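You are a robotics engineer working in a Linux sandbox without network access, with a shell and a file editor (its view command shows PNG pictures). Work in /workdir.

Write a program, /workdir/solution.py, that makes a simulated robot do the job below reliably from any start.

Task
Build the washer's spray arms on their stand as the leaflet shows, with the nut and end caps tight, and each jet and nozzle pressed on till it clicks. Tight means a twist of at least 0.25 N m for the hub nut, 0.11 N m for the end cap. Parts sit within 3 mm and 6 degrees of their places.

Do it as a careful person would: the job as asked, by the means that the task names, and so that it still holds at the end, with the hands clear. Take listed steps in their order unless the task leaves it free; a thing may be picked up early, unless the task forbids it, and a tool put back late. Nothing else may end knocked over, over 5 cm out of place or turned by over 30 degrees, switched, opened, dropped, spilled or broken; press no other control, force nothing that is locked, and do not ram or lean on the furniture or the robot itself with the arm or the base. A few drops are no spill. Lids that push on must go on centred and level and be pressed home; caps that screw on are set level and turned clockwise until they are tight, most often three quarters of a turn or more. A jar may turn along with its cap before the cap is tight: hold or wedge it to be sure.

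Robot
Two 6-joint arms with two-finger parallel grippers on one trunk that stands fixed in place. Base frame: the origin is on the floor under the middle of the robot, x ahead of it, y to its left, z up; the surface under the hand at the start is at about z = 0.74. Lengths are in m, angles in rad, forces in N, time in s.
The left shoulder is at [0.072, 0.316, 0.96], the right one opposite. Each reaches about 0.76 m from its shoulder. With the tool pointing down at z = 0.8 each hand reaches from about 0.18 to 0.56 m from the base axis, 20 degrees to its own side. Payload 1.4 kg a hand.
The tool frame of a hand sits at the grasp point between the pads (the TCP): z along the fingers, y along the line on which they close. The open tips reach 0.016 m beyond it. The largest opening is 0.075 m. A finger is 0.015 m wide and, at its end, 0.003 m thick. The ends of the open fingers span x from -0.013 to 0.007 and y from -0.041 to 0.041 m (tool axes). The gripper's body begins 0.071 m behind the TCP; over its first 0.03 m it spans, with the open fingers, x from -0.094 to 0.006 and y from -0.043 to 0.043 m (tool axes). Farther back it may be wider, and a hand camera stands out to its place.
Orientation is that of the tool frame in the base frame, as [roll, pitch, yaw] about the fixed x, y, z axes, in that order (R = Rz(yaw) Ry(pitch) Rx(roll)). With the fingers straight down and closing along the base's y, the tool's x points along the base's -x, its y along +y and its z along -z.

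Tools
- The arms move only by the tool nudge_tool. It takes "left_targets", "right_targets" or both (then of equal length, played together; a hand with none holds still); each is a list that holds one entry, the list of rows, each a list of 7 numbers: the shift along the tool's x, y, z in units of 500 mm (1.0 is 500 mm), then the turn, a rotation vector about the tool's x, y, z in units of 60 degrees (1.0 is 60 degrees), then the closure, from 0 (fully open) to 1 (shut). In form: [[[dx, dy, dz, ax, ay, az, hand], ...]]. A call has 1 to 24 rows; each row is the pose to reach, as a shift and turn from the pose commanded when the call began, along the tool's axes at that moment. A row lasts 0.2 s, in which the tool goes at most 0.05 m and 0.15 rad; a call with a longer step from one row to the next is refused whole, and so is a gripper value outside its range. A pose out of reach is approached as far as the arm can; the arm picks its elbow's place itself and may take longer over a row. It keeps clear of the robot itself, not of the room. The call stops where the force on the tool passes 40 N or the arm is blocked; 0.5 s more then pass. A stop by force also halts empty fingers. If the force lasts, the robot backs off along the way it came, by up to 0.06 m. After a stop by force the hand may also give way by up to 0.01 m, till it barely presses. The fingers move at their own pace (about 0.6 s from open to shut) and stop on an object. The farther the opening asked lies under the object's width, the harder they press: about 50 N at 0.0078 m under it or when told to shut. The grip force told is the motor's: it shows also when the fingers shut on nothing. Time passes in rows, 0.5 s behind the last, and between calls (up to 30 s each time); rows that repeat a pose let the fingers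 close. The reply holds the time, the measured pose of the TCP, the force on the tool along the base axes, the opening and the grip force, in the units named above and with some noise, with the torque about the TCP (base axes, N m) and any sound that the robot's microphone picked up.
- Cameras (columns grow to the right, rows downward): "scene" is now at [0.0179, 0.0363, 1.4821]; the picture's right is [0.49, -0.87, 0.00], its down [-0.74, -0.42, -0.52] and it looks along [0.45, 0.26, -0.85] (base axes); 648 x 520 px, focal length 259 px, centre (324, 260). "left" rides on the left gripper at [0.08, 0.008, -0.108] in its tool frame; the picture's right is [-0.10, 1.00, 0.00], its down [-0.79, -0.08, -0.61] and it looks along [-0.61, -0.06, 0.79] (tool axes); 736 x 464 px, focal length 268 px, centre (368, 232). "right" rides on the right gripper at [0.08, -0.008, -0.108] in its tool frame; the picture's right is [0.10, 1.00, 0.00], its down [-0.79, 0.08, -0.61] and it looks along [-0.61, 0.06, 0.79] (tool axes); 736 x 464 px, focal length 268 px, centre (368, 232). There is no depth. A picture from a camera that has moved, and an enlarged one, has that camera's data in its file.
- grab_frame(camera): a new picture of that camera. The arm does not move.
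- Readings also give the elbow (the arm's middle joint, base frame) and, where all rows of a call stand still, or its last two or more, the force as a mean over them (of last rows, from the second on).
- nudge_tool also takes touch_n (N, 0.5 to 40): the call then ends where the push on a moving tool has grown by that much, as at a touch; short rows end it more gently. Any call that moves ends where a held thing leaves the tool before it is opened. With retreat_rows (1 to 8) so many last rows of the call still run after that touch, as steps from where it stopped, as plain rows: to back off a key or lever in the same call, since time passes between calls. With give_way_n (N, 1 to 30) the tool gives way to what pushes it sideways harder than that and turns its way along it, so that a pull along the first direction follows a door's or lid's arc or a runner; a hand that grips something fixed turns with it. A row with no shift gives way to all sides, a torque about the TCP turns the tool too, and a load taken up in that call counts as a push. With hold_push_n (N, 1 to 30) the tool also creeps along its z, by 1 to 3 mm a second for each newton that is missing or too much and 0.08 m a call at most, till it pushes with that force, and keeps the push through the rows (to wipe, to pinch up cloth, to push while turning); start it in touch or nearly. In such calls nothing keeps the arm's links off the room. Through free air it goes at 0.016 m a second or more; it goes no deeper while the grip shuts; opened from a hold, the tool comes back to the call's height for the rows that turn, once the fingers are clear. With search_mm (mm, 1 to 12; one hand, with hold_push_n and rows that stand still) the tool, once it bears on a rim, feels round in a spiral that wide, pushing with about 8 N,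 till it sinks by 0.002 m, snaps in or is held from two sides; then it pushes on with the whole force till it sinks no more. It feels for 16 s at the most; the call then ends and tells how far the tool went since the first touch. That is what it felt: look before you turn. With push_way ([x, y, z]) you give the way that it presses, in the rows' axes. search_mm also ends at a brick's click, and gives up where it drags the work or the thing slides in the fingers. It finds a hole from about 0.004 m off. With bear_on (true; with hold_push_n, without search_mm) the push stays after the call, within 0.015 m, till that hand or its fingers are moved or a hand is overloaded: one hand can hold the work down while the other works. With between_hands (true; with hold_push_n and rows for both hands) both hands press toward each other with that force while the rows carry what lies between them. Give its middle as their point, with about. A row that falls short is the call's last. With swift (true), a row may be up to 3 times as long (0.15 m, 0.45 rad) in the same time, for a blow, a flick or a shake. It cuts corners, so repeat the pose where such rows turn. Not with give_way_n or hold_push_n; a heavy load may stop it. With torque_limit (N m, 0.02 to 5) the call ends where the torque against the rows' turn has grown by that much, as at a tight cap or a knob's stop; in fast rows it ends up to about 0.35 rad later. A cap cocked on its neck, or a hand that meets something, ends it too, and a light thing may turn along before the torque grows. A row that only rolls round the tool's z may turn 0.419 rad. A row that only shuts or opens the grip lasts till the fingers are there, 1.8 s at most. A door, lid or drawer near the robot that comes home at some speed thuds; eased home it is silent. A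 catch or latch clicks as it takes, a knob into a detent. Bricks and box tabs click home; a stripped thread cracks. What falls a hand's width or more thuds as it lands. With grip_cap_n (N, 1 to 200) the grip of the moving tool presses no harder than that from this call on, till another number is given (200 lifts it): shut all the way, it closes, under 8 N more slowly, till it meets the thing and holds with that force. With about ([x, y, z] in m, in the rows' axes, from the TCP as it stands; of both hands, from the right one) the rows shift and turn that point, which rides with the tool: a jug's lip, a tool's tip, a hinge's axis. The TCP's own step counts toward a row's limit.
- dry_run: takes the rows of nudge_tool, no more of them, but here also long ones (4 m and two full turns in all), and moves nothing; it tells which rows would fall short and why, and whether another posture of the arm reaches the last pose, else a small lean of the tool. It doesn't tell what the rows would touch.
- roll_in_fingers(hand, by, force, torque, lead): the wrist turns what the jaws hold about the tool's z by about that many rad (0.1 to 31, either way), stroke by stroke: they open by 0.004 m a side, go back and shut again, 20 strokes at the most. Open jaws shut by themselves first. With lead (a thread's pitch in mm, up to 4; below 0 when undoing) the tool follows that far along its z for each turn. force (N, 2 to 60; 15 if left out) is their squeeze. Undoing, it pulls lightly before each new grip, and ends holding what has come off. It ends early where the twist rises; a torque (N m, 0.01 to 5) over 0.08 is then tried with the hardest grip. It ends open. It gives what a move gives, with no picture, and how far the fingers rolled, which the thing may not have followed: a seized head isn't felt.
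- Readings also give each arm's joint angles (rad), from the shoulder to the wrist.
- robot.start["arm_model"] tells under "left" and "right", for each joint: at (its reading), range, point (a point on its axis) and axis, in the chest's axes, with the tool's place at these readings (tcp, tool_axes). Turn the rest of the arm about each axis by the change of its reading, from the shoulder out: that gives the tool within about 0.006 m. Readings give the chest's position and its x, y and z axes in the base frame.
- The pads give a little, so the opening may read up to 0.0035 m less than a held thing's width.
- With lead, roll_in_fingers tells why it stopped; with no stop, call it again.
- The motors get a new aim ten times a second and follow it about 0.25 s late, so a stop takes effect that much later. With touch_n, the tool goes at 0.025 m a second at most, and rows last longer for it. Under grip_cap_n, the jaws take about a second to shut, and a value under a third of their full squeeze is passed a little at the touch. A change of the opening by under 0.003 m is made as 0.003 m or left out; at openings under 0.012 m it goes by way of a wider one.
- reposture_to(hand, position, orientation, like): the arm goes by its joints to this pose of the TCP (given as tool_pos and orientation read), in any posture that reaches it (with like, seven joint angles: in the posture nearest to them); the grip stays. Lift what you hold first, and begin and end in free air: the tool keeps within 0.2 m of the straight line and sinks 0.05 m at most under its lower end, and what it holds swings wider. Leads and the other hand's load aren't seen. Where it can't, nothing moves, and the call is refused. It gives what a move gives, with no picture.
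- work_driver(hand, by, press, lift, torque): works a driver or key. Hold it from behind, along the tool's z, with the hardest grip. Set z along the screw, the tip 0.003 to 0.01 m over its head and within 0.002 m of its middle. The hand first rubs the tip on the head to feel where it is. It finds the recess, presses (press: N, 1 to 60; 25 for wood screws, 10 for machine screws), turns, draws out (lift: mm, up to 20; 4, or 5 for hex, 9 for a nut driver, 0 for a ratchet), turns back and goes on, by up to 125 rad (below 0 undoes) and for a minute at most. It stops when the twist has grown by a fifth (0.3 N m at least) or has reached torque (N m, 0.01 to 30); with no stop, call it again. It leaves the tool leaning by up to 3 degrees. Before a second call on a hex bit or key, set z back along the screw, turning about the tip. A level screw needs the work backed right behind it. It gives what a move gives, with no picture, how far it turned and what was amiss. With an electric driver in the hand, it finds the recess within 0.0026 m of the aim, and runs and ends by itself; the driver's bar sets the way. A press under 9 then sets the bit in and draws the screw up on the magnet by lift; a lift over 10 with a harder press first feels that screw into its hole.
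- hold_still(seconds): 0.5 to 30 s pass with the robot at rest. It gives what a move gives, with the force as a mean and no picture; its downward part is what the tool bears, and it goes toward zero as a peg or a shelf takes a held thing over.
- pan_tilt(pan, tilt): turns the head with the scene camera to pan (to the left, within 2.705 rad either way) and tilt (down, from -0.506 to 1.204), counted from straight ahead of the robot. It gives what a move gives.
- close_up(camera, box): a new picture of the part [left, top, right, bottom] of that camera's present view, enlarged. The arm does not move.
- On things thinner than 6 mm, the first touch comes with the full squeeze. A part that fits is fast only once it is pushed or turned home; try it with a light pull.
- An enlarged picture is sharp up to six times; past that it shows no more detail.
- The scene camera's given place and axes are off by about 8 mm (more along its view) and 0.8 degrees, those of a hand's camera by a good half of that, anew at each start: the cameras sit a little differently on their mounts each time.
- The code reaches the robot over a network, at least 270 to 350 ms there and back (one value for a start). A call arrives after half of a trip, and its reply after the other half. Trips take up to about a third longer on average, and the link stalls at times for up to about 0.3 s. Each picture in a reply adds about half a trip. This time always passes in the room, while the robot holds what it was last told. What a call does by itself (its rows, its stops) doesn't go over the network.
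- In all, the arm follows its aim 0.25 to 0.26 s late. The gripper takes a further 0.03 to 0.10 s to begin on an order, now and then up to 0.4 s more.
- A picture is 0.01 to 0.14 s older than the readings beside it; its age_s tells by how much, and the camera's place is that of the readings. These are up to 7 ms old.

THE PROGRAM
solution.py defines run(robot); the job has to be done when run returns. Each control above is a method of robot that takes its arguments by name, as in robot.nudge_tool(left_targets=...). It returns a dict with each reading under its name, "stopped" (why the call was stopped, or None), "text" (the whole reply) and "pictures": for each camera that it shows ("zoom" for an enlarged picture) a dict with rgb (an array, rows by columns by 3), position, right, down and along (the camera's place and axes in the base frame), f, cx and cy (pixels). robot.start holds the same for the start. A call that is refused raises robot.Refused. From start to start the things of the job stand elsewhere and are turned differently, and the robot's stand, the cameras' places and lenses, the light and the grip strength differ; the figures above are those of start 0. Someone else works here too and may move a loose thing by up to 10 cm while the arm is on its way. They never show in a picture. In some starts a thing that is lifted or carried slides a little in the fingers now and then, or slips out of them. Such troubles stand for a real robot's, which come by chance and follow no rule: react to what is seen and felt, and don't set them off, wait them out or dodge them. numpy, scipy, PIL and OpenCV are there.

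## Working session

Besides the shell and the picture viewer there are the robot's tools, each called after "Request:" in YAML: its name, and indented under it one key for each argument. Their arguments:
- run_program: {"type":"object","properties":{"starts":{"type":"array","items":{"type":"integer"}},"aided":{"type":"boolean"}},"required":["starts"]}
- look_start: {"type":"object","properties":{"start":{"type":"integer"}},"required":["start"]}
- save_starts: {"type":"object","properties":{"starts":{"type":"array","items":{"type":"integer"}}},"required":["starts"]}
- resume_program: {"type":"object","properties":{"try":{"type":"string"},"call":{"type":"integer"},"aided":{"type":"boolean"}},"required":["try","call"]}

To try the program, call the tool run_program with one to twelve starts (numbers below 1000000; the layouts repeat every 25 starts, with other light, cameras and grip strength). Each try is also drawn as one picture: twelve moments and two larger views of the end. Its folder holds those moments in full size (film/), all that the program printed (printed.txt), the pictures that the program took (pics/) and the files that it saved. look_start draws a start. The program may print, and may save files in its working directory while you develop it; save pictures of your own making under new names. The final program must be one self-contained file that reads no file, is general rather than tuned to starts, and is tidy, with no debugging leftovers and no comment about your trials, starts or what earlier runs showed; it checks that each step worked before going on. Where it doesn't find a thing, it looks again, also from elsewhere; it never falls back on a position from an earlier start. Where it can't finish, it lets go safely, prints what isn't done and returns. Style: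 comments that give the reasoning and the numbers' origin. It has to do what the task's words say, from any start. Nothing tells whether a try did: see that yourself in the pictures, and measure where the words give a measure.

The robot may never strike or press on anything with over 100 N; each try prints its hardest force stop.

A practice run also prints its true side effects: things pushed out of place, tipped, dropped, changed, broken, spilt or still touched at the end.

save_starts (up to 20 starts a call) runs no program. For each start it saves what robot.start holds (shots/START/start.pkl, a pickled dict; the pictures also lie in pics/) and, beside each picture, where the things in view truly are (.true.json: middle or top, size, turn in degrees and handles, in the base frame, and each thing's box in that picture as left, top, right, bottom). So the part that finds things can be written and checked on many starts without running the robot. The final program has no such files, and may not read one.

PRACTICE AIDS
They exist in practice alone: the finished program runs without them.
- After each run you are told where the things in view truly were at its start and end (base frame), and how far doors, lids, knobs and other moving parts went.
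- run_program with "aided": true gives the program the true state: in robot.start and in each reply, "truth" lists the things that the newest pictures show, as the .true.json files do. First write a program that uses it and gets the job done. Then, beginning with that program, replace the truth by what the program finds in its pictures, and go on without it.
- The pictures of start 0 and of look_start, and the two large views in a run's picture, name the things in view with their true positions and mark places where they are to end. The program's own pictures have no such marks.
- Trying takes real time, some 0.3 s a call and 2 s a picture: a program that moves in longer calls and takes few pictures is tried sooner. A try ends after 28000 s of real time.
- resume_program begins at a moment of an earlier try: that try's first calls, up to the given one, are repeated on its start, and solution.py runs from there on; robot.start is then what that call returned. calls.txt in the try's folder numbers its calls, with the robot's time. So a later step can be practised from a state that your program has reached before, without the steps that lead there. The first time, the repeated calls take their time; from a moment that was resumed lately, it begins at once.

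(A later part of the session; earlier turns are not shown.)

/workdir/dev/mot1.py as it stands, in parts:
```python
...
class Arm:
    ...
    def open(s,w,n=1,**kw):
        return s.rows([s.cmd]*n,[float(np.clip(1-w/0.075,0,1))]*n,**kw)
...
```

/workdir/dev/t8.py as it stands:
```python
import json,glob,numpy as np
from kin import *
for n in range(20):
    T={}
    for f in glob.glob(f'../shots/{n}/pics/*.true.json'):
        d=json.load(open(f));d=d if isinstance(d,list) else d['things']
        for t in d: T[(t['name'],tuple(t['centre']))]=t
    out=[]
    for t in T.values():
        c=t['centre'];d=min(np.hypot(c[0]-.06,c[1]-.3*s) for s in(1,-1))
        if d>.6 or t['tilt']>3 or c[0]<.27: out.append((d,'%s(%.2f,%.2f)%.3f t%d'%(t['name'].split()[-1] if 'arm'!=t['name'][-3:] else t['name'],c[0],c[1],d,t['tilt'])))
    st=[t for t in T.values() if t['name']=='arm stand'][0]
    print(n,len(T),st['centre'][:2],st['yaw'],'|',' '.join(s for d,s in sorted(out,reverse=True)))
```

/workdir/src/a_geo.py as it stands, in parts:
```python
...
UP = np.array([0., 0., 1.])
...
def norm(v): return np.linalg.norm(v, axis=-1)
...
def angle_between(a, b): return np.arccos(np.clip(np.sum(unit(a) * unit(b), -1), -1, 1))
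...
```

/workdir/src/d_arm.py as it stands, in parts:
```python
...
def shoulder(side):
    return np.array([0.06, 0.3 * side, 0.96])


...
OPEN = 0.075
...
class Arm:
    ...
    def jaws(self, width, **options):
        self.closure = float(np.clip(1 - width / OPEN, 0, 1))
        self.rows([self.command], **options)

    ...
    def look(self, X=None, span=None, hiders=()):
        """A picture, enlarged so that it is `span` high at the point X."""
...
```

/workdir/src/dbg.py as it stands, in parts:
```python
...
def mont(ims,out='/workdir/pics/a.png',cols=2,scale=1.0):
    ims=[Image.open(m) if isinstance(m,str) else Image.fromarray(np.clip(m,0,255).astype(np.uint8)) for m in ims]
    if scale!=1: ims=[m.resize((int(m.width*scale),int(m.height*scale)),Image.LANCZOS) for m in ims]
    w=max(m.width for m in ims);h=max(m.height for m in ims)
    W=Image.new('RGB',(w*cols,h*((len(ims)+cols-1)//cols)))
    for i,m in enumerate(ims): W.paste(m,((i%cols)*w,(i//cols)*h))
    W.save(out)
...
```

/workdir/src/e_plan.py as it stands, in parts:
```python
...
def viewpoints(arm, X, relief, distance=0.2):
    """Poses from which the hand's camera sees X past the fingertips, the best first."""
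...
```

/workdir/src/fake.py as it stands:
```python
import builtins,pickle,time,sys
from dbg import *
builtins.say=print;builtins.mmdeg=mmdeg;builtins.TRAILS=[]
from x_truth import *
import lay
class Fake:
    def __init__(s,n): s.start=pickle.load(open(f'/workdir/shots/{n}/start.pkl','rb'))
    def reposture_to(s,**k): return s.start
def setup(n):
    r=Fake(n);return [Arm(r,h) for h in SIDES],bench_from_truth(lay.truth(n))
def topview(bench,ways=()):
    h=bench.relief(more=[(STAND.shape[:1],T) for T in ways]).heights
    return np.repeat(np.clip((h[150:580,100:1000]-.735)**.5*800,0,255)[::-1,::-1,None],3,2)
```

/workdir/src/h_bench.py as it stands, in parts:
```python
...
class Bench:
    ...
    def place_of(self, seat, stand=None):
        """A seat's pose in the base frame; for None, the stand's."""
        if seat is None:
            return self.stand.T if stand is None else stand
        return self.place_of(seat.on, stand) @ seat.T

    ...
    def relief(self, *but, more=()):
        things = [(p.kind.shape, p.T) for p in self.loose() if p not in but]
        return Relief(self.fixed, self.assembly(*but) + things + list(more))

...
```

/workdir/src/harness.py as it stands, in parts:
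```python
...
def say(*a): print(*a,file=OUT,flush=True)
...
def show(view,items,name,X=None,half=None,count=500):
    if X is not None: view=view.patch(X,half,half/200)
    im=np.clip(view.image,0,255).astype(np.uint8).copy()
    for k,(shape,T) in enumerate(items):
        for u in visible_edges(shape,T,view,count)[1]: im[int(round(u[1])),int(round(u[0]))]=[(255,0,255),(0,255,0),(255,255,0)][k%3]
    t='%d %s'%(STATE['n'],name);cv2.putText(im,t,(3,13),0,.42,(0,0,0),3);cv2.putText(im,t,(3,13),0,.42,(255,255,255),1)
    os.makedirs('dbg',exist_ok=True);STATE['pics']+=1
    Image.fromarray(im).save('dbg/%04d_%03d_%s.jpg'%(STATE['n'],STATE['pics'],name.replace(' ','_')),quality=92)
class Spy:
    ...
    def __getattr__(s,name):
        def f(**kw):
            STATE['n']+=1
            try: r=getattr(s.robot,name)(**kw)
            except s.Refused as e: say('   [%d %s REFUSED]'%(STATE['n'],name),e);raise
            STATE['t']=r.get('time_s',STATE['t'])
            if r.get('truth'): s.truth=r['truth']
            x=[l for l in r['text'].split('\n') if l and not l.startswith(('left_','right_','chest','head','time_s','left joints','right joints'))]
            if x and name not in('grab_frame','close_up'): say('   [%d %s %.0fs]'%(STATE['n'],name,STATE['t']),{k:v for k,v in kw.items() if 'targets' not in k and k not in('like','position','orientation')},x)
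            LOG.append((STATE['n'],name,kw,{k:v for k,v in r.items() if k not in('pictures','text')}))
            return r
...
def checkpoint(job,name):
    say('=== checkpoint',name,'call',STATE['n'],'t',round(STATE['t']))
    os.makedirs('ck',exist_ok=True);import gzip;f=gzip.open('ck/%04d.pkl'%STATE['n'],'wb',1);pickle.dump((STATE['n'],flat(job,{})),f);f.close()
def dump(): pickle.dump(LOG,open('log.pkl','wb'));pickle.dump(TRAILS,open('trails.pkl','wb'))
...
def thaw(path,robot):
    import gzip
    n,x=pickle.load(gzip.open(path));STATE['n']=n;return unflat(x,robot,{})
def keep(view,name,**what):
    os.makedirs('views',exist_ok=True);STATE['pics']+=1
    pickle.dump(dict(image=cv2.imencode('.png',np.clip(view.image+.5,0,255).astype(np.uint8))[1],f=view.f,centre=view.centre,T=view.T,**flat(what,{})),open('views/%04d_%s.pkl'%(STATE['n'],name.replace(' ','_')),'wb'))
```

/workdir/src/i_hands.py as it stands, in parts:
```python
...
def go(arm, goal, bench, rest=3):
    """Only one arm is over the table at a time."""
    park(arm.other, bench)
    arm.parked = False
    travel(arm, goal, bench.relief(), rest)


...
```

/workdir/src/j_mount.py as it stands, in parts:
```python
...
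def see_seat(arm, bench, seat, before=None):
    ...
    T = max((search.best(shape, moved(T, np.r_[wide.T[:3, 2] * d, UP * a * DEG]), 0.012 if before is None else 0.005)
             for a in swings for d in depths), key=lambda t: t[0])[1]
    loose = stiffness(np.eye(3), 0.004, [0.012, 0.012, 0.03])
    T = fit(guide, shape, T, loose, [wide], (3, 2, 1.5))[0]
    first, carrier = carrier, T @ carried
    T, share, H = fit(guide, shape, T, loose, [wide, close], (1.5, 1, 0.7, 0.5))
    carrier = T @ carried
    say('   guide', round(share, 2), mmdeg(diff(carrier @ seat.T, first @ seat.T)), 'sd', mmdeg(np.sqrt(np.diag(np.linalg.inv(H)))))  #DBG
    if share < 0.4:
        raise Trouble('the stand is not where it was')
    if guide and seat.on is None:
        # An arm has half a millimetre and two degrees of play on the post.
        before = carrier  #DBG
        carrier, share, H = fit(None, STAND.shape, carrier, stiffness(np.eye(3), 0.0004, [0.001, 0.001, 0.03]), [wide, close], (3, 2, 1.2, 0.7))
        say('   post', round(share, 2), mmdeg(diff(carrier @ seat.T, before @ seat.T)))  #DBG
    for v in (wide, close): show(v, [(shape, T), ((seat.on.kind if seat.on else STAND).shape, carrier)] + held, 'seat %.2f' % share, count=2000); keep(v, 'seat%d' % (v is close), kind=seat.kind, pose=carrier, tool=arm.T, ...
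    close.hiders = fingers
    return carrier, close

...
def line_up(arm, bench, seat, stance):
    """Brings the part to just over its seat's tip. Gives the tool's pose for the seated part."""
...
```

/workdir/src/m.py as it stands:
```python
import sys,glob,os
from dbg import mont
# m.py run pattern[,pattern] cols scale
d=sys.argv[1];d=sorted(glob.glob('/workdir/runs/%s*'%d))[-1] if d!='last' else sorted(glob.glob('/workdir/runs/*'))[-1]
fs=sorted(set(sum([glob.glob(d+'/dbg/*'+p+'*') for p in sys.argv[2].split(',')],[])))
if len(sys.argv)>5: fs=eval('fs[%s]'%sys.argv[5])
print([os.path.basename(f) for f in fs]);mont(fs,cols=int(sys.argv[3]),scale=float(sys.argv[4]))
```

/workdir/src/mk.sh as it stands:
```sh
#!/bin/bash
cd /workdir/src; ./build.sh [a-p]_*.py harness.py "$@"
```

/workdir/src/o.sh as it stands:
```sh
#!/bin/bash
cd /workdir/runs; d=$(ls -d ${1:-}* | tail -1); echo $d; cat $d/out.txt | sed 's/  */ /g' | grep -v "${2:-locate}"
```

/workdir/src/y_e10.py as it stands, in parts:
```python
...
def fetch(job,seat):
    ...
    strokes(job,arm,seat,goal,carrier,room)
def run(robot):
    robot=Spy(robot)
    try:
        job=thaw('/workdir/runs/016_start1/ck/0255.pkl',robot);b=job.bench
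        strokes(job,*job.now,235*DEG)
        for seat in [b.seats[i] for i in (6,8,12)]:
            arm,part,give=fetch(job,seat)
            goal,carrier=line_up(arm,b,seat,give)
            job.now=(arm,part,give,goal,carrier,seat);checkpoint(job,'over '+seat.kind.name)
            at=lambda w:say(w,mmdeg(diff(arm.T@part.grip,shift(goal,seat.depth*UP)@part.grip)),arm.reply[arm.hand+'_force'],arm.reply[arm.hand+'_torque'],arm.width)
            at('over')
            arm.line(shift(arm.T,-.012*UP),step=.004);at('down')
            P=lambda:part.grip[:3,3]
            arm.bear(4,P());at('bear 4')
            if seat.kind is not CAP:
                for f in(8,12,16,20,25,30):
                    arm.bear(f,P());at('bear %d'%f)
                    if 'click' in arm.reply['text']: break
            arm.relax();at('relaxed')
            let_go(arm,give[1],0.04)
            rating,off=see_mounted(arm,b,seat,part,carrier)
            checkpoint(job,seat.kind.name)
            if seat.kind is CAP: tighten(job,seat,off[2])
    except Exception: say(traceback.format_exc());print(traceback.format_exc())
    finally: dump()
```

```bash
cd /workdir/src; ./o.sh 017 | cut -c1-300
```

```text
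017_start1
 settle [ 1. -0.7 4.5 -0.6 -0.6 0. ] [ 0. -0.68 0. 0. 0. 0. ] -> [ 0.2 -0.4 -0.9]
back [-0.3 0.4 0.9 -0.2 -0.4 91.6] [-32.9 26.6 94.3 57. -1.5 -87.2] lag [ 0.4 -1.4 0.7 -1.2 -0.6 -0.6] [6.6, -4.7, 0.7] [0.07, 0.17, -0.08] 0.0577
shut [ 0.5 -0.2 0.6 -0.5 -0.4 91.7] [-32.9 26.7 94.3 56.7 -1.5 -87.3] lag [ 0.4 -1.4 0.6 -0.9 -0.6 -0.5] [4.9, -4.2, -0.1] [0.07, 0.18, -0.11] 0.0369
turned [ -1.7 -4.6 -0. -1.8 -0.1 -91.1] [-46. 29.2 90.1 58.7 0.8 82.8] lag [-0.2 -1.2 1.5 -1.3 -0.3 1.2] [6.9, -6.8, 2.6] [0.2, 0.11, 0.12] 0.0369
[([0.364, 0.059, 0.864], 81.0, [0.854, 0.874])]
 settle [ 2. -0.9 4.7 -0.6 -0.6 0. ] [ 0. -0.79 0. 0. 0. -0.88] -> [-0.2 0.1 -1.8]
back [ 0.1 -0.1 0.8 -0.3 -0.2 92.3] [-32.8 26.7 94.3 57. -1.3 -87.9] lag [ 0.3 -1.4 0.8 -1.2 -0.7 -0.8] [6.7, -5.2, 0.2] [0.05, 0.13, -0.03] 0.058
shut [ 0.6 -0.2 0.8 -0.3 -0.2 92.4] [-32.8 26.7 94.2 57. -1.3 -88. ] lag [ 0.3 -1.5 0.9 -1.2 -0.7 -0.8] [6.3, -5.4, 0.9] [0.13, 0.16, -0.06] 0.0369
turned [ -1.6 -3.8 -0. -1.3 -0.2 -90.2] [-46.1 29.1 90.2 58.5 0.4 81.9] lag [-0.2 -1.2 1.4 -0.9 -0.1 1.4] [6.2, -5.3, 3.4] [0.08, 0.08, 0.1] 0.0369
[([0.364, 0.059, 0.863], -101.0, [0.853, 0.873])]
 settle [ 2.2 0.4 5.3 -0.4 -0.4 0. ] [ 0. -0.88 0. 0. -0.47 0. ] -> [0.2 0.1 0.4]
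back [-0.3 -0.2 -2.4 -0.3 -0.4 91.6] [-32.9 26.9 94.7 56.3 -1.5 -87.3] lag [ 0.4 -1.7 0.6 -0.9 -1. -0.6] [5.5, -4.2, -0.3] [0.04, 0.15, -0.06] 0.058
shut [ 0.4 -0.6 -2.3 -0.4 -0.4 91.8] [-33. 27. 94.6 56.3 -1.5 -87.4] lag [ 0.5 -1.7 0.7 -0.9 -1. -0.4] [3.5, -4.9, -0.8] [0.1, 0.1, -0.07] 0.0372
turned [ -1.4 -3.9 -3.1 -1.6 -0.2 -91. ] [-46. 29.3 90.7 57.9 0.6 82.7] lag [-0.2 -1.2 1.5 -1.2 -0.2 1.5] [4.8, -5.1, 2.9] [0.0, -0.06, 0.1] 0.0372
[([0.364, 0.059, 0.862], 77.0, [0.852, 0.872])]
 settle [ 2.9 -1.2 5. -0.6 -0.7 0. ] [ 0. -0.87 0. 0. 0. -1.84] -> [ 0.1 -0.4 1. ]
back [-0.1 0.3 -3.8 0.3 -0.2 93.5] [-32.8 27.1 94.6 56.7 -1.4 -89.1] lag [ 0.3 -1.9 0.7 -1.2 -0.6 -0.7] [5.2, -4.3, -1.8] [0.05, 0.13, -0.08] 0.058
shut [ 0.7 0.3 -3.5 0.1 -0.2 93.8] [-32.8 27.1 94.7 56.5 -1.4 -89.3] lag [ 0.3 -1.9 0.7 -1. -0.6 -0.5] [5.2, -4.3, -0.2] [0.07, 0.19, -0.1] 0.0372
turned [ -1.7 -4.4 -4.1 -1.1 -0.4 -89.4] [-46.2 29.4 90.8 57.4 0.2 80.9] lag [-0.2 -1.3 1.6 -1.5 -0.1 1.1] [6.8, -6.8, 2.6] [0.2, 0.14, 0.12] 0.0372
[([0.364, 0.059, 0.862], -107.0, [0.852, 0.872])]
 settle [ 2.2 0.1 5.6 -0.5 -0.5 0. ] [ 0. -0.9 0. 0. -0.4 0. ] -> [-0.2 0.2 -0.9]
back [ 0. -0.3 -3. -0.4 -0.4 91.8] [-32.9 26.9 94.8 56.2 -1.5 -87.5] lag [ 0.4 -1.7 0.7 -1.1 -0.9 -0.5] [4.8, -3.6, -1.7] [-0.04, 0.11, -0.07] 0.058
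shut [ 0.2 -0.2 -3. -0.5 -0.4 91.8] [-32.9 26.8 94.9 56. -1.5 -87.4] lag [ 0.4 -1.6 0.6 -1. -0.9 -0.5] [3.4, -4.0, -0.3] [0.06, 0.07, -0.06] 0.0369
turned [ -1.7 -4.2 -3.3 -1.7 0.1 -91.1] [-46. 29.5 90.4 58.2 0.7 82.8] lag [-0.2 -1.2 1.6 -1.5 -0.2 1.3] [6.5, -6.7, 3.0] [0.08, 0.1, 0.16] 0.0369
[([0.364, 0.059, 0.861], 69.0, [0.851, 0.871])]
 settle [ 2. -0.2 5.1 -0.5 -0.6 0. ] [ 0. -0.91 0. 0. -0.29 0. ] -> [0.4 0.2 0.1]
back [-0.4 -0.3 -4.9 0.1 -0.3 91.6] [-33. 27.3 94.6 56.3 -1.5 -87.3] lag [ 0.5 -1.9 1. -1.3 -0.8 -0.6] [6.3, -5.1, 0.4] [-0.03, 0.14, -0.04] 0.058
shut [ 0. -0.4 -4.9 -0.1 -0.4 91.7] [-33. 27.3 94.7 56.1 -1.5 -87.4] lag [ 0.4 -1.9 1. -1.1 -0.8 -0.6] [4.8, -5.5, 0.0] [0.13, 0.14, -0.05] 0.0369
turned [ -1.4 -3.8 -5.4 -1.5 -0.5 -91.7] [-46. 29. 91.6 57. 0.5 83.3] lag [-0.2 -1.7 1.2 -0.8 -0.3 0.9] [6.5, -7.2, 2.0] [0.19, 0.1, 0.14] 0.0369
[([0.364, 0.059, 0.86], -115.0, [0.85, 0.87])]
 settle [ 1.4 0.7 1.1 -0.3 -0.2 0. ] [ 0. 0. 0. 0. -0.42 -0.99] -> [0. 0.2 1.5]
back [-0. -0.4 -7.3 0.3 -0.4 92.4] [-33. 27.6 94.7 56.1 -1.7 -88.2] lag [ 0.5 -1.8 1.1 -1.5 -0.7 -0.8] [6.0, -5.8, -1.0] [-0.02, 0.19, -0.09] 0.0577
shut [ 0.6 0.3 -8. 0.1 -0.8 93. ] [-33. 27.4 95.2 55.6 -2. -88.7] lag [ 0.5 -1.6 0.6 -1. -0.4 -0.3] [4.6, -4.5, 1.2] [0.08, 0.07, -0.03] 0.0369
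turned [ -2. -4.7 -8.8 -2. -0.6 -89.9] [-46. 29.4 91.7 56.3 1. 81.7] lag [-0.2 -1.1 1.4 -1.2 -0.3 1.4] [6.0, -6.2, 3.3] [0.08, 0.21, 0.07] 0.0369
[([0.364, 0.059, 0.859], 62.0, [0.849, 0.869])]
 settle [ 1.9 0. 6.2 -0.4 -0.5 0. ] [ 0. -0.83 0. 0. -0.32 0. ] -> [0.2 0.2 0.8]
back [-0.2 -0.2 -7.5 -0.2 -0.2 91.6] [-32.9 27.4 95.2 55.4 -1.4 -87.3] lag [ 0.4 -1.7 0.7 -1. -0.9 -0.8] [6.8, -5.2, 0.4] [0.01, 0.14, -0.04] 0.058
shut [ 0.3 -0.5 -7.8 -0.3 -0.3 91.8] [-32.9 27.4 95.2 55.3 -1.4 -87.4] lag [ 0.4 -1.8 0.7 -0.9 -0.9 -0.6] [5.8, -6.1, 0.0] [0.18, 0.14, -0.13] 0.0369
turned [ -1.2 -3.6 -8.4 -1.4 -0.2 -91.1] [-46. 29.6 91.5 56.7 0.4 82.8] lag [-0.2 -1.2 1.5 -1.3 -0.2 1.4] [3.7, -6.3, 2.7] [0.0, -0.03, 0.08] 0.0369
[([0.364, 0.059, 0.859], -120.0, [0.849, 0.869])]
 settle [ 2.3 -0.6 5.6 -0.5 -0.6 0. ] [ 0. -0.94 0. 0. -0.23 -0.48] -> [-0.2 0.3 -1.6]
back [ 0.1 -0.3 -6.1 -0.3 -0.4 92.3] [-33. 27.1 95.3 55.5 -1.5 -87.9] lag [ 0.4 -1.6 0.8 -1.2 -0.7 -0.6] [5.8, -4.0, -0.4] [-0.02, 0.15, -0.07] 0.0577
shut [ 0.4 -0.2 -6.1 -0.4 -0.4 92.3] [-32.9 27.1 95.2 55.5 -1.4 -87.8] lag [ 0.4 -1.7 0.9 -1.2 -0.8 -0.7] [5.3, -5.5, -0.6] [0.11, 0.13, -0.07] 0.0369
turned [ -1.6 -3.9 -7.2 -1.5 -0.4 -90.7] [-46. 29.4 91.5 56.8 0.6 82.4] lag [-0.2 -1. 1.1 -0.6 -0.1 1.3] [4.0, -4.8, 2.5] [-0.06, -0.07, 0.1] 0.0369
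[([0.364, 0.059, 0.858], 57.0, [0.848, 0.868])]
 settle [ 2.8 -0.7 6.6 -0.5 -0.6 0. ] [ 0. -1.1 0. 0. -0.27 -0.6 ] -> [ 0.2 -0.5 1.5]
back [ -0.3 0.4 -10.1 0.1 -0.5 92.2] [-33. 27.6 95.5 55.2 -1.7 -87.9] lag [ 0.4 -2. 0.7 -1.2 -0.6 -0.8] [4.6, -4.3, -0.5] [-0.02, 0.11, -0.06] 0.058
shut [ 0.5 -0. -10.1 -0.2 -0.5 92.3] [-32.9 27.5 95.6 54.9 -1.6 -88. ] lag [ 0.4 -1.9 0.6 -0.9 -0.6 -0.7] [5.2, -4.5, -0.6] [0.18, 0.09, -0.02] 0.0369
turned [ -1.8 -4.2 -11.1 -1.7 -0.4 -90.9] [-46. 29.6 92. 56. 0.7 82.5] lag [-0.2 -1.1 1.2 -1.1 -0.3 1.2] [5.9, -6.3, 2.7] [0.17, 0.27, 0.08] 0.0369
[([0.364, 0.059, 0.857], -127.0, [0.847, 0.867])]
 settle [ 2.1 -0.3 6.1 -0.6 -0.6 0. ] [ 0. -0.94 0. 0. -0.28 0. ] -> [0.7 0.1 1.6]
back [ -0.7 -0.1 -11.2 0.2 -0.3 91.8] [-33. 27.8 95.4 55.2 -1.5 -87.5] lag [ 0.5 -2. 0.9 -1.3 -0.7 -0.6] [5.2, -4.3, -0.6] [0.0, 0.13, -0.04] 0.058
shut [ 0.3 -0.4 -11.2 -0.1 -0.5 91.9] [-33. 27.7 95.6 54.8 -1.6 -87.6] lag [ 0.5 -1.9 0.7 -0.9 -0.6 -0.5] [4.3, -4.7, -0.5] [0.07, 0.06, -0.04] 0.0369
turned [ -1.5 -4. -12. -1.8 -0.4 -91.3] [-46. 29.6 92.2 55.8 0.8 83. ] lag [-0.2 -1.1 1.4 -1.2 -0.4 1.2] [5.6, -6.1, 2.5] [0.09, -0.06, 0.11] 0.0369
[([0.364, 0.059, 0.856], 49.0, [0.846, 0.866])]
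 settle [ 2.9 -1.5 4.5 -0.8 -0.8 -0. ] [ 0. -0.82 0. 0. 0. -1.99] -> [-0.1 0.1 -0.8]
back [ 0.1 -0.2 -9.8 0.1 -0.2 93.7] [-32.9 27.5 95.5 55.2 -1.4 -89.3] lag [ 0.3 -1.6 0.9 -1.4 -0.6 -0.8] [6.0, -5.3, 0.4] [0.04, 0.18, -0.15] 0.058
shut [ 0.5 -0.3 -9.8 -0. -0.2 93.7] [-32.9 27.5 95.6 55.1 -1.3 -89.3] lag [ 0.3 -1.6 0.8 -1.2 -0.7 -0.8] [5.6, -4.9, 0.2] [0.02, -0.15, -0.02] 0.0369
turned [ -1.6 -4.1 -10.6 -1.7 -0.7 -87.9] [-45.9 29.8 91.6 56. 0.7 79.7] lag [-0.4 -1.2 1.6 -0.9 -0.7 2.6] [6.4, -5.8, 3.3] [0.06, 0.14, 0.33] 0.0369
[([0.364, 0.059, 0.856], -132.0, [0.846, 0.866])]
 settle [ 3. -0.1 5.7 -0.3 -0.6 0. ] [ 0. -0.98 0. 0. -0.47 -0.67] -> [0.6 0.1 1.1]
back [ -0.6 -0.1 -12.7 -0. -0.2 92.3] [-33. 27.7 96. 54.5 -1.4 -88. ] lag [ 0.4 -1.9 0.6 -1.1 -0.8 -0.8] [5.3, -4.5, -0.7] [-0.01, 0.14, -0.06] 0.058
shut [ 0.3 -0.3 -12.6 -0.2 -0.3 92.4] [-32.9 27.7 96. 54.3 -1.4 -88.1] lag [ 0.4 -1.9 0.6 -0.9 -0.8 -0.8] [4.2, -4.5, 0.3] [0.01, -0.12, -0.08] 0.0372
 [355 nudge_tool 750s] {'torque_limit': 0.4} ['stopped in row 12 (left hand): the torque grew by the amount asked; the commanded pose is now the measured one']
turned [ 2.1 -2.3 -12.9 -0.6 -0.2 25.9] [-36.5 37. 81.2 59.5 -0.6 -24.7] lag [-0. -0. 0.1 -0. -0. -0. ] [0.4, 0.3, -0.5] [0.07, 0.05, -0.01] 0.0372
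[([0.364, 0.059, 0.855], 165.0, [0.845, 0.865])]
=== checkpoint stopped hub nut call 357 t 751
more [ 1.8 -2.4 -13. -0.6 -0.2 25.6] [-36.6 36.9 81.3 59.4 -0.7 -24.5] lag [-0.2 0.2 -0.3 0.2 0. 2.1] [-0.9, 0.4, 0.2] [0.05, 0.02, 0.32] 0.0372
[([0.364, 0.059, 0.855], 165.0, [0.845, 0.865])]
more [ 1.4 -2.5 -12.9 -0.6 -0.1 25.4] [-36.6 37. 81.2 59.6 -0.7 -24.3] lag [-0.3 0.4 -0.6 0.2 -0. 4.2] [-3.9, 2.9, -0.1] [0.14, 0.01, 0.56] 0.0372
more [ 1. -2. -13. -0.6 -0.2 24. ] [-36.7 36.9 81.3 59.4 -0.6 -23. ] lag [-0.5 0.7 -1. 0.5 -0. 5.1] [-6.8, 4.5, -0.4] [0.35, 0.12, 0.73] 0.0372
more [ 0.9 -2.1 -13. -0.7 -0.2 22.2] [-36.9 36.9 81.3 59.3 -0.6 -21.4] lag [-0.5 0.9 -1.3 0.7 -0.1 5.8] [-5.8, 3.9, -0.1] [0.33, 0.13, 0.78] 0.0369
[([0.364, 0.059, 0.855], 163.0, [0.845, 0.865])]
more [ 0.9 -2.3 -12.7 -0.8 -0.3 19.9] [-37.2 37. 81.1 59.4 -0.7 -19.3] lag [-0.5 1. -1.4 0.8 -0. 6. ] [-7.2, 4.0, 0.0] [0.41, 0.1, 0.86] 0.0369
more [ 0.8 -2.3 -12.7 -0.8 -0.4 18.2] [-37.3 37. 81.1 59.3 -0.6 -17.8] lag [-0.6 1.2 -1.6 1. -0.1 6.7] [-6.2, 2.7, 0.1] [0.39, 0.11, 0.93] 0.0369
more [ 0.7 -2.2 -12.7 -0.8 -0.4 15.7] [-37.6 37.1 80.9 59.4 -0.6 -15.6] lag [-0.6 1.2 -1.7 1.1 -0.1 6.7] [-9.0, 4.3, -0.7] [0.2, -0.07, 1.03] 0.0369
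[([0.364, 0.059, 0.855], 159.0, [0.845, 0.865])]
more [ 0.9 -2.3 -12.6 -1. -0.5 11.5] [-37.9 37.2 80.6 59.4 -0.5 -11.7] lag [-0.5 1.2 -1.6 1.2 -0.2 5.1] [-7.0, 4.5, -0.1] [0.23, 0.04, 0.7] 0.0372
more [ 1.5 -2.9 -12.8 -1. -0.4 8.4] [-38.2 37.7 79.9 59.7 -0.4 -8.9] lag [-0.4 0.9 -1.2 0.9 -0.3 4.6] [-8.7, 5.5, 0.2] [0.28, -0.05, 0.59] 0.0369
more [ 1.2 -3.2 -12.8 -1. -0.5 5.1] [-38.6 37.7 79.9 59.7 -0.5 -6. ] lag [-0.3 1. -1.3 1.1 -0.2 3.9] [-6.0, 2.9, -0.3] [0.24, -0.1, 0.45] 0.0369
[([0.364, 0.059, 0.855], 158.0, [0.845, 0.865])]
relaxed [ 1.5 -3.8 -12.8 -1.1 -0.5 5. ] [-38.5 37.7 79.9 59.6 -0.4 -6. ] lag [-0.2 -0. 0. 0.1 -0.1 0. ] [-0.5, -0.6, 0.3] [0.34, -0.11, 0.06] 0.0369
 guide 0.88 [-1.8 -2.7 1.6 0.6 -0.1 -2.9] sd [0.1 0.1 0.2 0.2 0.2 0.1]
 post 0.38 [-0.2 -0.2 -0.1 -0. 0. 0.9]
 mounted hub nut 0.74 [ 1. 0.2 2.6 0.5 1.7 -0. ] [0.6 0.65 0.68 0.7 0.71 0.71 0.68 0.6 0.41 0.31 0.3 0.21 0.2 0.17 0.2 0.19]
=== checkpoint tight hub nut call 376 t 771
 inspect end cap 0.86 [-1.7 1. 1.2] [-0.0188 -0.0067 0.9998] ground 0.7489
 plan end cap 3.8 left tilts [16, 15] roomy 1 1 to None
 hover end cap 0.89 [ 0.4 1.5 -0.3 0. -0.1 -0.1]
 shut 0.0268 52.2 [-1.8 0.4 -0.6 0.2 0.1 -0.2]
 grip end cap 0.83 0.88 change [ 0.8 -0.1 1.5 0.1 0.5 -0. ] middle [-0.9 -0.1 13.9] sd [0.1 0.1 0.1 0.2 0.1 1.2] width 0.0268
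 guide 0.4 [ 1.4 -1. -4.9 0.3 0.5 -1.4] sd [0.7 0.3 1.1 0.3 0.3 0.2]
Traceback (most recent call last):
 File "solution.py", line 1646, in run
 goal,carrier=line_up(arm,b,seat,give)
 ~~~~~~~^^^^^^^^^^^^^^^^^
 File "solution.py", line 1458, in line_up
 carrier, close = see_seat(arm, bench, seat)
 ~~~~~~~~^^^^^^^^^^^^^^^^^^
 File "solution.py", line 1430, in see_seat
 raise Trouble('the stand is not where it was')
<run_path>.Trouble: the stand is not where it was
```

```bash
cd /workdir/src; ls /workdir/runs/017_start1/pics | tail -3; python - <<'E'
from dbg import *
mont(sorted(glob.glob('/workdir/runs/017_start1/pics/*.png'))[-2:]+sorted(glob.glob('/workdir/runs/017_start1/dbg/*mounted*'))+sorted(glob.glob('/workdir/runs/017_start1/dbg/*grip*')),cols=2)
E
```

```text
443_zoom.png
444_zoom.json
444_zoom.png
```

View /workdir/pics/a.png

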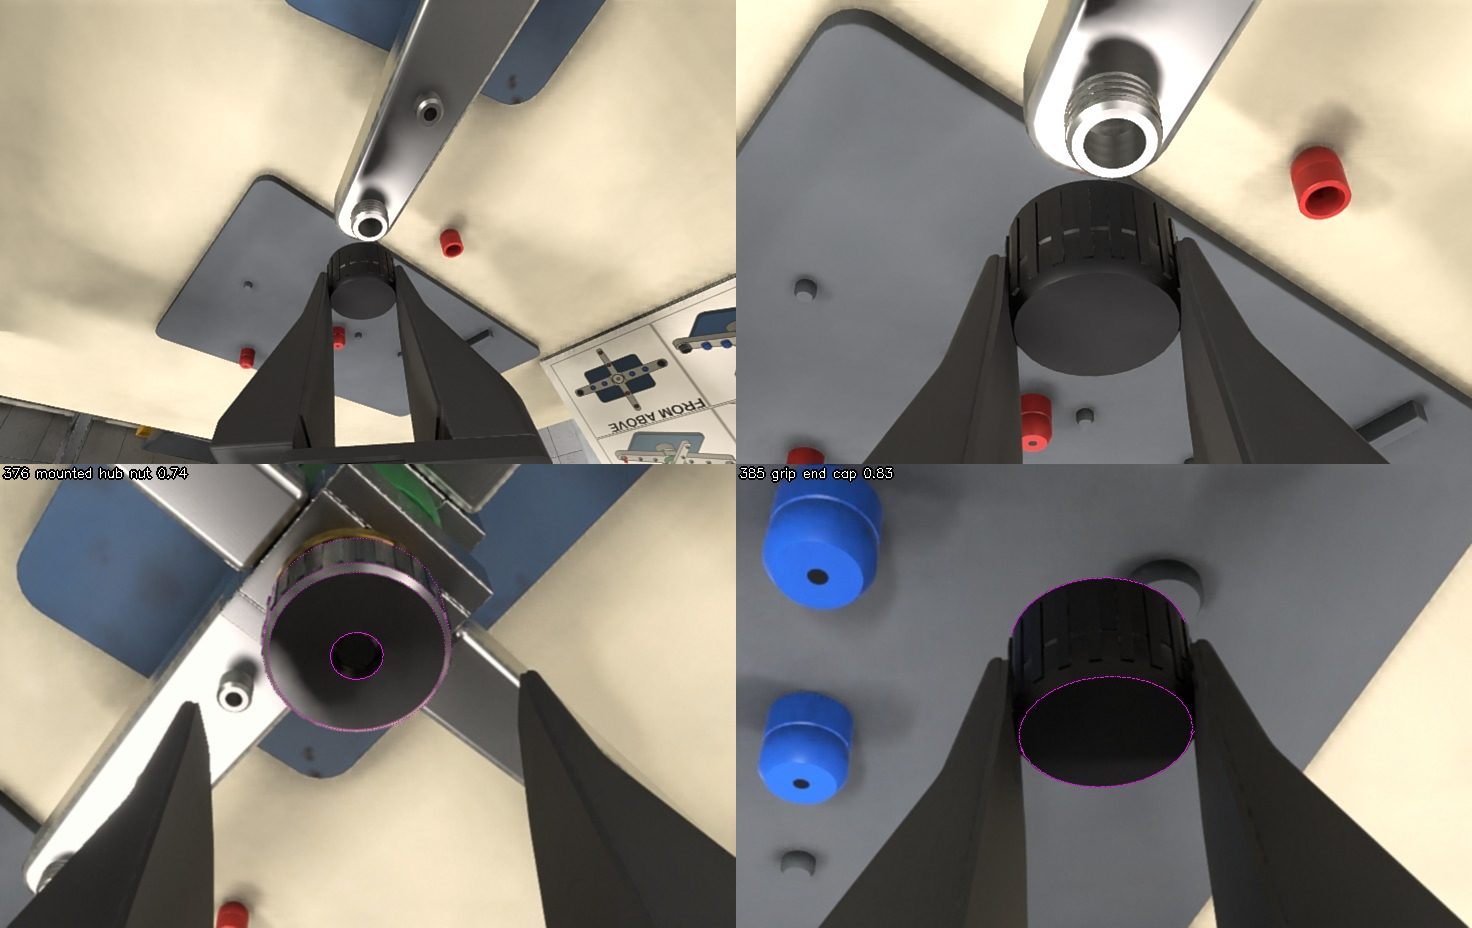

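```bash
cd /workdir/runs/017_start1; ls pics | head -8; ls pics | wc -l; cat pics/444_zoom.json; echo; head -3 calls.txt; tail -3 calls.txt; du -sh /workdir/runs; df -h /workdir | tail -1; python - <<'E'
import pickle
L=pickle.load(open('log.pkl','rb'));print(len(L),[ (l[0],l[1]) for l in L if l[1] in('close_up','grab_frame')])
E
```

```text
309_zoom.json
309_zoom.png
318_zoom.json
318_zoom.png
326_zoom.json
326_zoom.png
335_zoom.json
335_zoom.png
48
{"position": [0.3367, -0.0097, 0.9578], "right": [0.8153, 0.5764, 0.0545], "down": [0.3029, -0.505, 0.8082], "along": [0.4933, -0.6425, -0.5863], "f": 926.8, "cx": 321.3, "cy": 367.0, "age_s": 0.041}
1 0.9 s reposture_to
2 2.0 s reposture_to
3 6.6 s nudge_tool
386 794.3 s nudge_tool
387 794.7 s close_up
388 795.2 s close_up
703M	/workdir/runs
/dev/vda        252G  2.3G   79G   3% /
133 [(261, 'close_up'), (269, 'close_up'), (277, 'close_up'), (285, 'close_up'), (293, 'close_up'), (301, 'close_up'), (309, 'close_up'), (317, 'close_up'), (325, 'close_up'), (333, 'close_up'), (341, 'close_up'), (349, 'close_up'), (357, 'close_up'), (359, 'close_up'), (363, 'close_up'), (367, 'close_up'), (371, 'close_up'), (375, 'close_up'), (376, 'close_up'), (378, 'close_up'), (381, 'close_up'), (385, 'close_up'), (387, 'close_up'), (388, 'close_up')]
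```

```bash
cd /workdir/src; sed -i "s/{k:v for k,v in r.items() if k not in('pictures','text')}/{k:v for k,v in r.items() if k!='pictures'}/" harness.py
cat > replay.py <<'E'
"""Offline replay of a recorded try: S,robot,job=load('017',ck) ; the solution's calls get the recorded replies."""
import sys,os,glob,json,pickle,importlib.util,numpy as np
from PIL import Image
class End(BaseException): pass
class Replay:
    class Refused(Exception): pass
    def __init__(s,d,S):
        s.S=S;L=pickle.load(open(d+'/log.pkl','rb'));s.log={l[0]:l for l in L}
        pics=sorted([f for f in glob.glob(d+'/pics/*.png') if not os.path.basename(f).startswith('000')],key=lambda f:int(os.path.basename(f).split('_')[0]))
        ns=[l[0] for l in L if l[1] in('close_up','grab_frame')];s.pics=dict(zip(ns,pics[len(pics)-len(ns):]))
        s.start=pickle.load(open(d+'/start.pkl','rb')) if os.path.exists(d+'/start.pkl') else {}
    def __getattr__(s,name):
        def f(**kw):
            n=s.S.STATE['n']
            if n not in s.log or s.log[n][1]!=name: raise End('call %d %s differs'%(n,name))
            r=dict(s.log[n][3]);r.setdefault('text','')
            if n in s.pics:
                p=json.load(open(s.pics[n][:-3]+'json'));p['rgb']=np.array(Image.open(s.pics[n]).convert('RGB'))
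                r['pictures']={'zoom' if name=='close_up' else kw['camera']:p}
            return r
        return f
def load(run,ck=None,out='/workdir/runs/rep'):
    d=sorted(glob.glob('/workdir/runs/%s*'%run))[-1]
    os.system('rm -rf %s; mkdir -p %s'%(out,out));os.chdir(out)
    spec=importlib.util.spec_from_file_location('S','/workdir/solution.py');S=importlib.util.module_from_spec(spec);sys.modules['S']=S;spec.loader.exec_module(S)
    S.OUT=sys.stdout
    robot=S.Spy(Replay(d,S))
    return S,robot,(S.thaw(d+'/ck/%04d.pkl'%ck,robot) if ck is not None else None)
E
sed -i "s#d=sys.argv\[1\];d=sorted#d=sys.argv[1];d='rep' if d=='rep' else d;d=sorted#; s#sorted(glob.glob('/workdir/runs/\*'))#sorted(glob.glob('/workdir/runs/[0-9]*'))#" m.py; sed -i 's/d=$(ls -d ${1:-}\* /d=$(ls -d ${1:-[0-9]}* /' o.sh
python - <<'E'
s=open('j_mount.py').read()
s=s.replace("    if share < 0.4:\n","    if share < 0.4:\n        for v in (wide, close): show(v, [(shape, T)], 'badseat', count=2000)  #DBG\n")
open('j_mount.py','w').write(s)
E
./mk.sh x_truth.py y_e10.py; cat > r1.py <<'E'
from replay import *
S,robot,job=load('017',376);b=job.bench;seat=b.seats[6]
arm,part,give=S.fetch(job,seat)
S.line_up(arm,b,seat,give)
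E
python r1.py 2>&1 | tail -12 | cut -c1-200; python m.py rep seat 2 1
```

```text
   grip end cap 0.83 0.88 change [ 0.8 -0.1  1.5  0.1  0.5 -0. ] middle [-0.9 -0.1 13.9] sd [0.1 0.1 0.1 0.2 0.1 1.2] width 0.0268
   guide 0.4 [ 1.4 -1.  -4.9  0.3  0.5 -1.4] sd [0.7 0.3 1.1 0.3 0.3 0.2]
Traceback (most recent call last):
  File "/workdir/src/r1.py", line 4, in <module>
    S.line_up(arm,b,seat,give)
    ~~~~~~~~~^^^^^^^^^^^^^^^^^
  File "/workdir/solution.py", line 1459, in line_up
    carrier, close = see_seat(arm, bench, seat)
                     ~~~~~~~~^^^^^^^^^^^^^^^^^^
  File "/workdir/solution.py", line 1431, in see_seat
    raise Trouble('the stand is not where it was')
S.Trouble: the stand is not where it was
['0388_007_badseat.jpg', '0388_008_badseat.jpg']
```

View /workdir/pics/a.png

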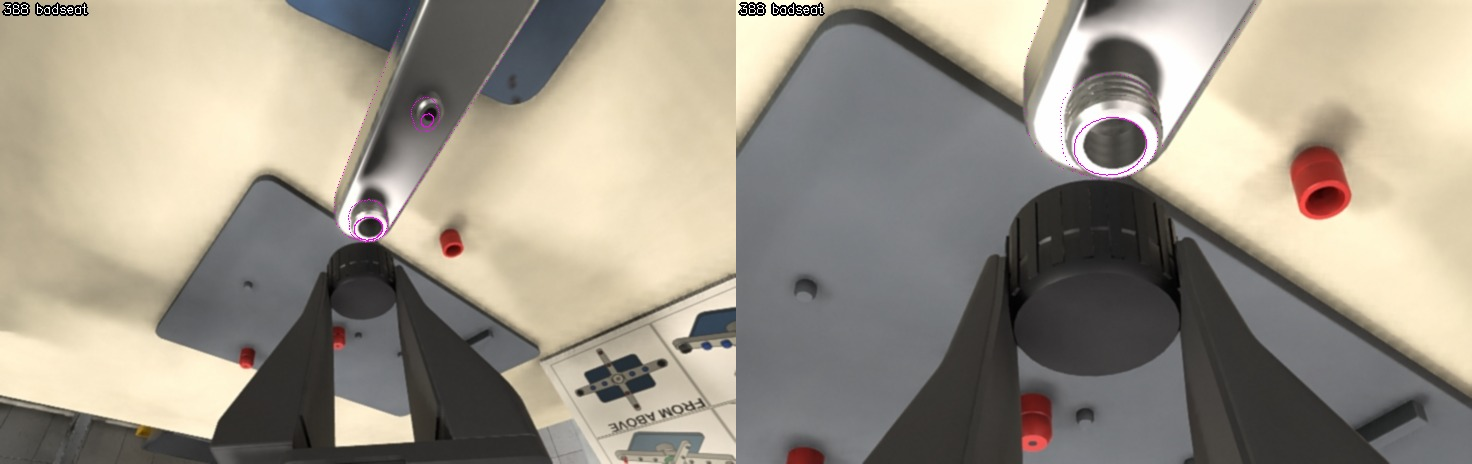

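```bash
cd /workdir/src; cat shp.py t7.py t8.py; ls /workdir/runs/01[1-7]*/views | head -150 | tr '\n' ' '
```

```text
from dbg import *
from scipy.spatial import cKDTree
def fit_shape(G,build,p,psig,prior,reaches,count=600,tint=None):
    """G: list of [view,T,T0]; p in mm"""
    p=np.array(p,float);p0=p.copy();free=[i for i in range(len(p)) if psig[i]>0]
    for reach in reaches:
        M=build(p);Ms=[build(p+.1*np.eye(len(p))[i]) for i in free]
        H=np.diag(1/np.array(psig)[free]**2);b=-H@(p-p0)[free];back=[];rs=[]
        for g in G:
            v,T,T0=g;T=g[1]=refine([v],M,T,T0,prior,[reach],tint,count)[0]
            X,uv,nrm,sort=visible_edges(M,T,v,count);W=apply(T,X);px=max(2,reach*v.f/norm(W.mean(0)-v.eye))
            at,sl=nearest_edges(v,uv,nrm,sort,px,tint);r=np.sum((at-uv)*nrm,1)
            c=apply(inv(v.T),W);gg=(np.c_[nrm,-np.sum(nrm*c[:,:2],1)/c[:,2]]*v.f/c[:,2:])@v.T[:3,:3].T;J=np.c_[gg,np.cross(W-T[:3,3],gg)]
            def off(m):
                X2,u2,n2,s2=visible_edges(m,T,v,count*8);k=cKDTree(np.c_[u2,s2*100,n2*4,X2*3e3]).query(np.c_[uv,sort*100,nrm*4,X*3e3])[1]
                return np.sum((u2[k]-uv)*n2[k],1)
            o0=off(M);lim=2.5e-3*v.f/c[:,2];Js=[(off(m)-o0)/.1 for m in Ms];Js=[np.where(np.abs(j)<lim,j,0) for j in Js]
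            sc=max(.5,.25*px);A=np.c_[J,np.array(Js).T];w=np.clip(sl-.5,0,1)/(1+(r/sc)**2)**2/sc**2*min(1,40/len(r));rs.append(np.median(np.abs(r)))
            HH=A.T@(A*w[:,None]);bb=A.T@(r*w);HH[:6,:6]+=prior;bb[:6]-=prior@diff(T,T0)
            K=np.linalg.solve(HH[:6,:6],np.c_[HH[:6,6:],bb[:6]]);H+=HH[6:,6:]-HH[6:,:6]@K[:,:-1];b+=bb[6:]-HH[6:,:6]@K[:,-1];back.append((g,K))
        dp=1.5*np.linalg.solve(H,b);p[free]+=dp
        for g,K in back: g[1]=moved(g[1],K[:,-1]-K[:,:-1]@dp)
    print(p.round(2),'med',np.median(rs).round(2),'\nsd',np.sqrt(np.diag(np.linalg.inv(H))).round(2),flush=True)
    return p
def arm(p):
    hx,hy,H,ax,ay,w0,x1,w1,xa,xb,rn,zn,rb=p[:13]
    M=sum([spout(x,rn,rb,H,zn) for x in(-xb,-xa,xa,xb)],[stack(oblong(hx,hy,0),oblong(hx,hy,H)),Hole(oblong(ax,ay,H)),blade(hx,w0,x1,w1,H,1),blade(hx,w0,x1,w1,H,-1)])
    if len(p)>13: M+=spout(p[13],p[14],p[15],H,p[16])+spout(-p[13],p[14],p[15],H,p[16])
    return M
if __name__=='__main__':
  V=pickle.load(open('../dev/views.pkl','rb'))
  nut=lambda p:[lathe((p[0],p[1]),(p[0],p[2]),(p[3],20)),Hole(circle(p[4],20),weight=4)]
  for key,build,p,fixed in (('wash arm',arm,[24,24,20,14.5,9.6,37.7,170,30,54.4,98,5,28,2.55,150.5,9.7,6.9,30],[1,2,6]),('rinse arm',arm,[21,22,14,9.5,14.6,24,135,18.5,64,121,4,22,2],[1,2,6]),('hub nut',nut,[19,6,18,17,5.15],[0])):
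    if key[0]!=sys.argv[1]: continue
    G=[];K=KINDS[key]
    for pic,cT,t in V[key,0]:
        T0=pose(np.eye(3),[*t['centre'][:2],t['foot_top_z'][0]]);v=View.of(pic,cT);mid=np.array(t['centre']) if K.round else v.on_level(v.size/2,.775)
        S=Search(v.patch(mid,.09,.3*MM));T=max((S.best(build(p),shift(T0,v.T[:3,2]*d),.012) for d in(-.006,-.003,0,.003,.006)),key=lambda x:x[0])[1]
        G.append([v,T,T0])
    sig=np.full(len(p),2.);sig[fixed]=0
    p=fit_shape(G,build,p,sig,stiffness(np.eye(3),.005,.01),[.002]*3+[.001]*4+[.0006]*4,900)
    print([mmdeg(diff(g[1],g[2]))[:3].tolist() for g in G])
    mont([draw(g[0],[(build(p),g[1])],2500) for g in G[:6]],'../pics/%s.png'%key[0],2)
from dbg import *
from d_arm import *
# stiffness: Jt wrench vs lag, from follow records
L=pickle.load(open('../runs/009_start1/log.pkl','rb'));TR=pickle.load(open('../runs/009_start1/trails.pkl','rb'))
rows=[]
for run in('009','010','011'):
    d=glob.glob('../runs/%s*'%run)[0];L=pickle.load(open(d+'/log.pkl','rb'));TR=pickle.load(open(d+'/trails.pkl','rb'))
    for side,before,at,lead,q,n,path,held in TR:
        h='left' if side>0 else 'right';T=forward(side,q)[0]
        for _,name,kw,r in L:
            if h+'_tool_pos' in r and norm(r[h+'_tool_pos']-T[:3,3])<1e-6 and name=='nudge_tool':
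                rows.append((at+lead-q,jacobian(side,q,T[:3,3]).T@np.r_[r[h+'_force'],r[h+'_torque']]));
                if held: print(held,((q-at)/DEG).round(1),r[h+'_force'],r[h+'_torque'])
                break
A=np.array(rows)
for j in range(6):
    x,y=A[:,0,j],A[:,1,j];print(j,np.polyfit(x,y,1).round(2),np.corrcoef(x,y)[0,1].round(2),'big',(x[np.abs(x).argmax()]/DEG).round(1),y[np.abs(x).argmax()].round(2))
from fake import *
from shp import fit_shape
import json
builtins.say=lambda *a:None
S=pose(rz(108*DEG),[.458,.048,.74]);G=[]
for f in sorted(glob.glob('../runs/009_start1/pics/*.png')):
    j=json.load(open(f[:-4]+'.json'));j['rgb']=np.array(Image.open(f).convert('RGB'))
    if 'scene' in f or len(G)>19: continue
    if 'f' not in j: print(j.keys());break
    v=View.of(j,camera_pose(j));s=sight_stand(v,S,.07,10*DEG)
    if s: G.append([v,s[0],s[0]])
print(len(G))
def build(p):
    z0,z1,rb,zb,a,b,zp,zt,ca,rs,zs,rt,cr=p
    return [stack(oblong(100,70,z0,cr),oblong(100,70,z1-1,cr),oblong(99,69,z1,cr-1),crease=2),lathe((rb,z1),(rb,zb)),
      stack(oblong(a,b,zb),oblong(a,b,zp),oblong(a-ca,b-ca,zt),crease=1.2),lathe((rs,zt),(rs,zs),(rt,123),n=20,crease=2)]
p=fit_shape(G,build,[2,14,25.2,38,14,9,97,101,2.5,4.9,120,3.4,15],[2.]*13,stiffness(np.eye(3),.02,.06),[.002,.0015,.001,.001,.0008,.0008],count=1200)
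G.sort(key=lambda g:-g[0].f/norm(g[0].eye-S[:3,3]))
mont([draw(v.patch(T[:3,3]+.075*UP,.06,.22*MM),[(build(p),T)],900) for v,T,_ in G[:6]],cols=3)
/workdir/runs/011_start1/views: 0064_inspect.pkl 0067_hover.pkl 0073_grip.pkl 0076_grip.pkl 0076_seat0.pkl 0076_seat1.pkl 0082_seat0.pkl 0082_seat1.pkl 0091_inspect.pkl 0094_hover.pkl 0099_grip.pkl 0102_seat0.pkl 0102_seat1.pkl 0103_grip.pkl 0110_seat0.pkl 0110_seat1.pkl 0120_inspect.pkl 0123_hover.pkl 0128_grip.pkl 0130_grip.pkl 0135_inspect.pkl 0138_hover.pkl 0144_grip.pkl  /workdir/runs/012_start1/views: 0118_mounted.pkl 0118_seat0.pkl 0118_seat1.pkl 0122_inspect.pkl 0125_hover.pkl 0129_grip.pkl 0131_grip.pkl 0136_inspect.pkl 0141_hover.pkl 0145_grip.pkl 0148_grip.pkl 0148_seat0.pkl 0148_seat1.pkl 0151_seat0.pkl 0151_seat1.pkl 0157_mounted.pkl 0157_seat0.pkl 0157_seat1.pkl 0161_inspect.pkl 0164_hover.pkl 0169_grip.pkl 0172_seat0.pkl 0172_seat1.pkl 0173_grip.pkl 0178_seat0.pkl 0178_seat1.pkl 0184_mounted.pkl 0184_seat0.pkl 0184_seat1.pkl 0186_inspect.pkl 0189_hover.pkl 0193_grip.pkl 0196_grip.pkl 0196_seat0.pkl 0196_seat1.pkl 0199_seat0.pkl 0199_seat1.pkl  /workdir/runs/013_start1/views: 0186_inspect.pkl 0189_hover.pkl 0193_grip.pkl 0196_seat0.pkl 0196_seat1.pkl 0197_grip.pkl 0201_seat0.pkl 0201_seat1.pkl 0208_grip.pkl 0216_grip.pkl 0226_grip.pkl 0233_grip.pkl 0242_grip.pkl 0252_grip.pkl  /workdir/runs/014_start1/views: 0186_inspect.pkl 0189_hover.pkl 0194_grip.pkl 0197_seat0.pkl 0197_seat1.pkl 0198_grip.pkl 0204_seat0.pkl 0204_seat1.pkl 0213_mounted.pkl 0213_seat0.pkl 0213_seat1.pkl 0215_inspect.pkl 0218_hover.pkl 0222_grip.pkl  /workdir/runs/015_start1/views: 0186_inspect.pkl 0189_hover.pkl 0193_grip.pkl 0196_seat0.pkl 0196_seat1.pkl 0197_grip.pkl 0200_seat0.pkl 0200_seat1.pkl 0208_mounted.pkl 0208_seat0.pkl 0208_seat1.pkl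 0210_inspect.pkl 0213_hover.pkl 0218_grip.pkl 0222_seat0.pkl 0222_seat1.pkl 0223_grip.pkl 0227_seat0.pkl 0227_seat1.pkl 0236_set.pkl 0238_rolled.pkl 0240_rolled.pkl 0242_rolled.pkl 0247_mounted.pkl 0247_seat0.pkl 0247_seat1.pkl 0251_inspect.pkl  /workdir/runs/016_start1/views: 0254_seat0.pkl 0254_seat1.pkl 0257_rolled.pkl 0259_rolled.pkl  /workdir/runs/017_start1/views: 0376_mounted.pkl 0376_seat0.pkl 0376_seat1.pkl 0378_inspect.pkl 0381_hover.pkl 0385_grip.pkl 
```

```bash
cd /workdir/src; python - <<'E'
s=open('y_e10.py').read()
a=s.index("def run(robot)")
s=s[:a]+'''def run(robot):
    robot=Spy(robot)
    try:
        job=thaw('/workdir/runs/017_start1/ck/0376.pkl',robot);b=job.bench
        for arm in job.arms:
          arm.jaws(OPEN)
          for i in (6,7,8,11,12,15):
            seat=b.seats[i];X=b.place_of(seat)[:3,3]+.008*UP
            if min(job.arms,key=lambda a:norm(X-shoulder(a.side))) is not arm: continue
            V=viewpoints(arm,X,b.relief(),.17);ch=[]
            for P in V:
                if all(angle_between(P[:3,0],Q[:3,0])>1. for Q in ch) and len(ch)<3: ch.append(P)
            for P in ch:
                go(arm,P,b)
                for k,span in enumerate((.3,.07)):
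                    keep(arm.look(X,span),'arm%d'%k,kind=seat.on.kind,pose=b.place_of(seat.on),seat=seat.T,tool=arm.T,width=arm.width)
        checkpoint(job,'looked')
    except Exception: say(traceback.format_exc());print(traceback.format_exc())
    finally: dump()
'''
open('y_e11.py','w').write(s)
E
./mk.sh x_truth.py y_e11.py
```

```text
(no output)
```

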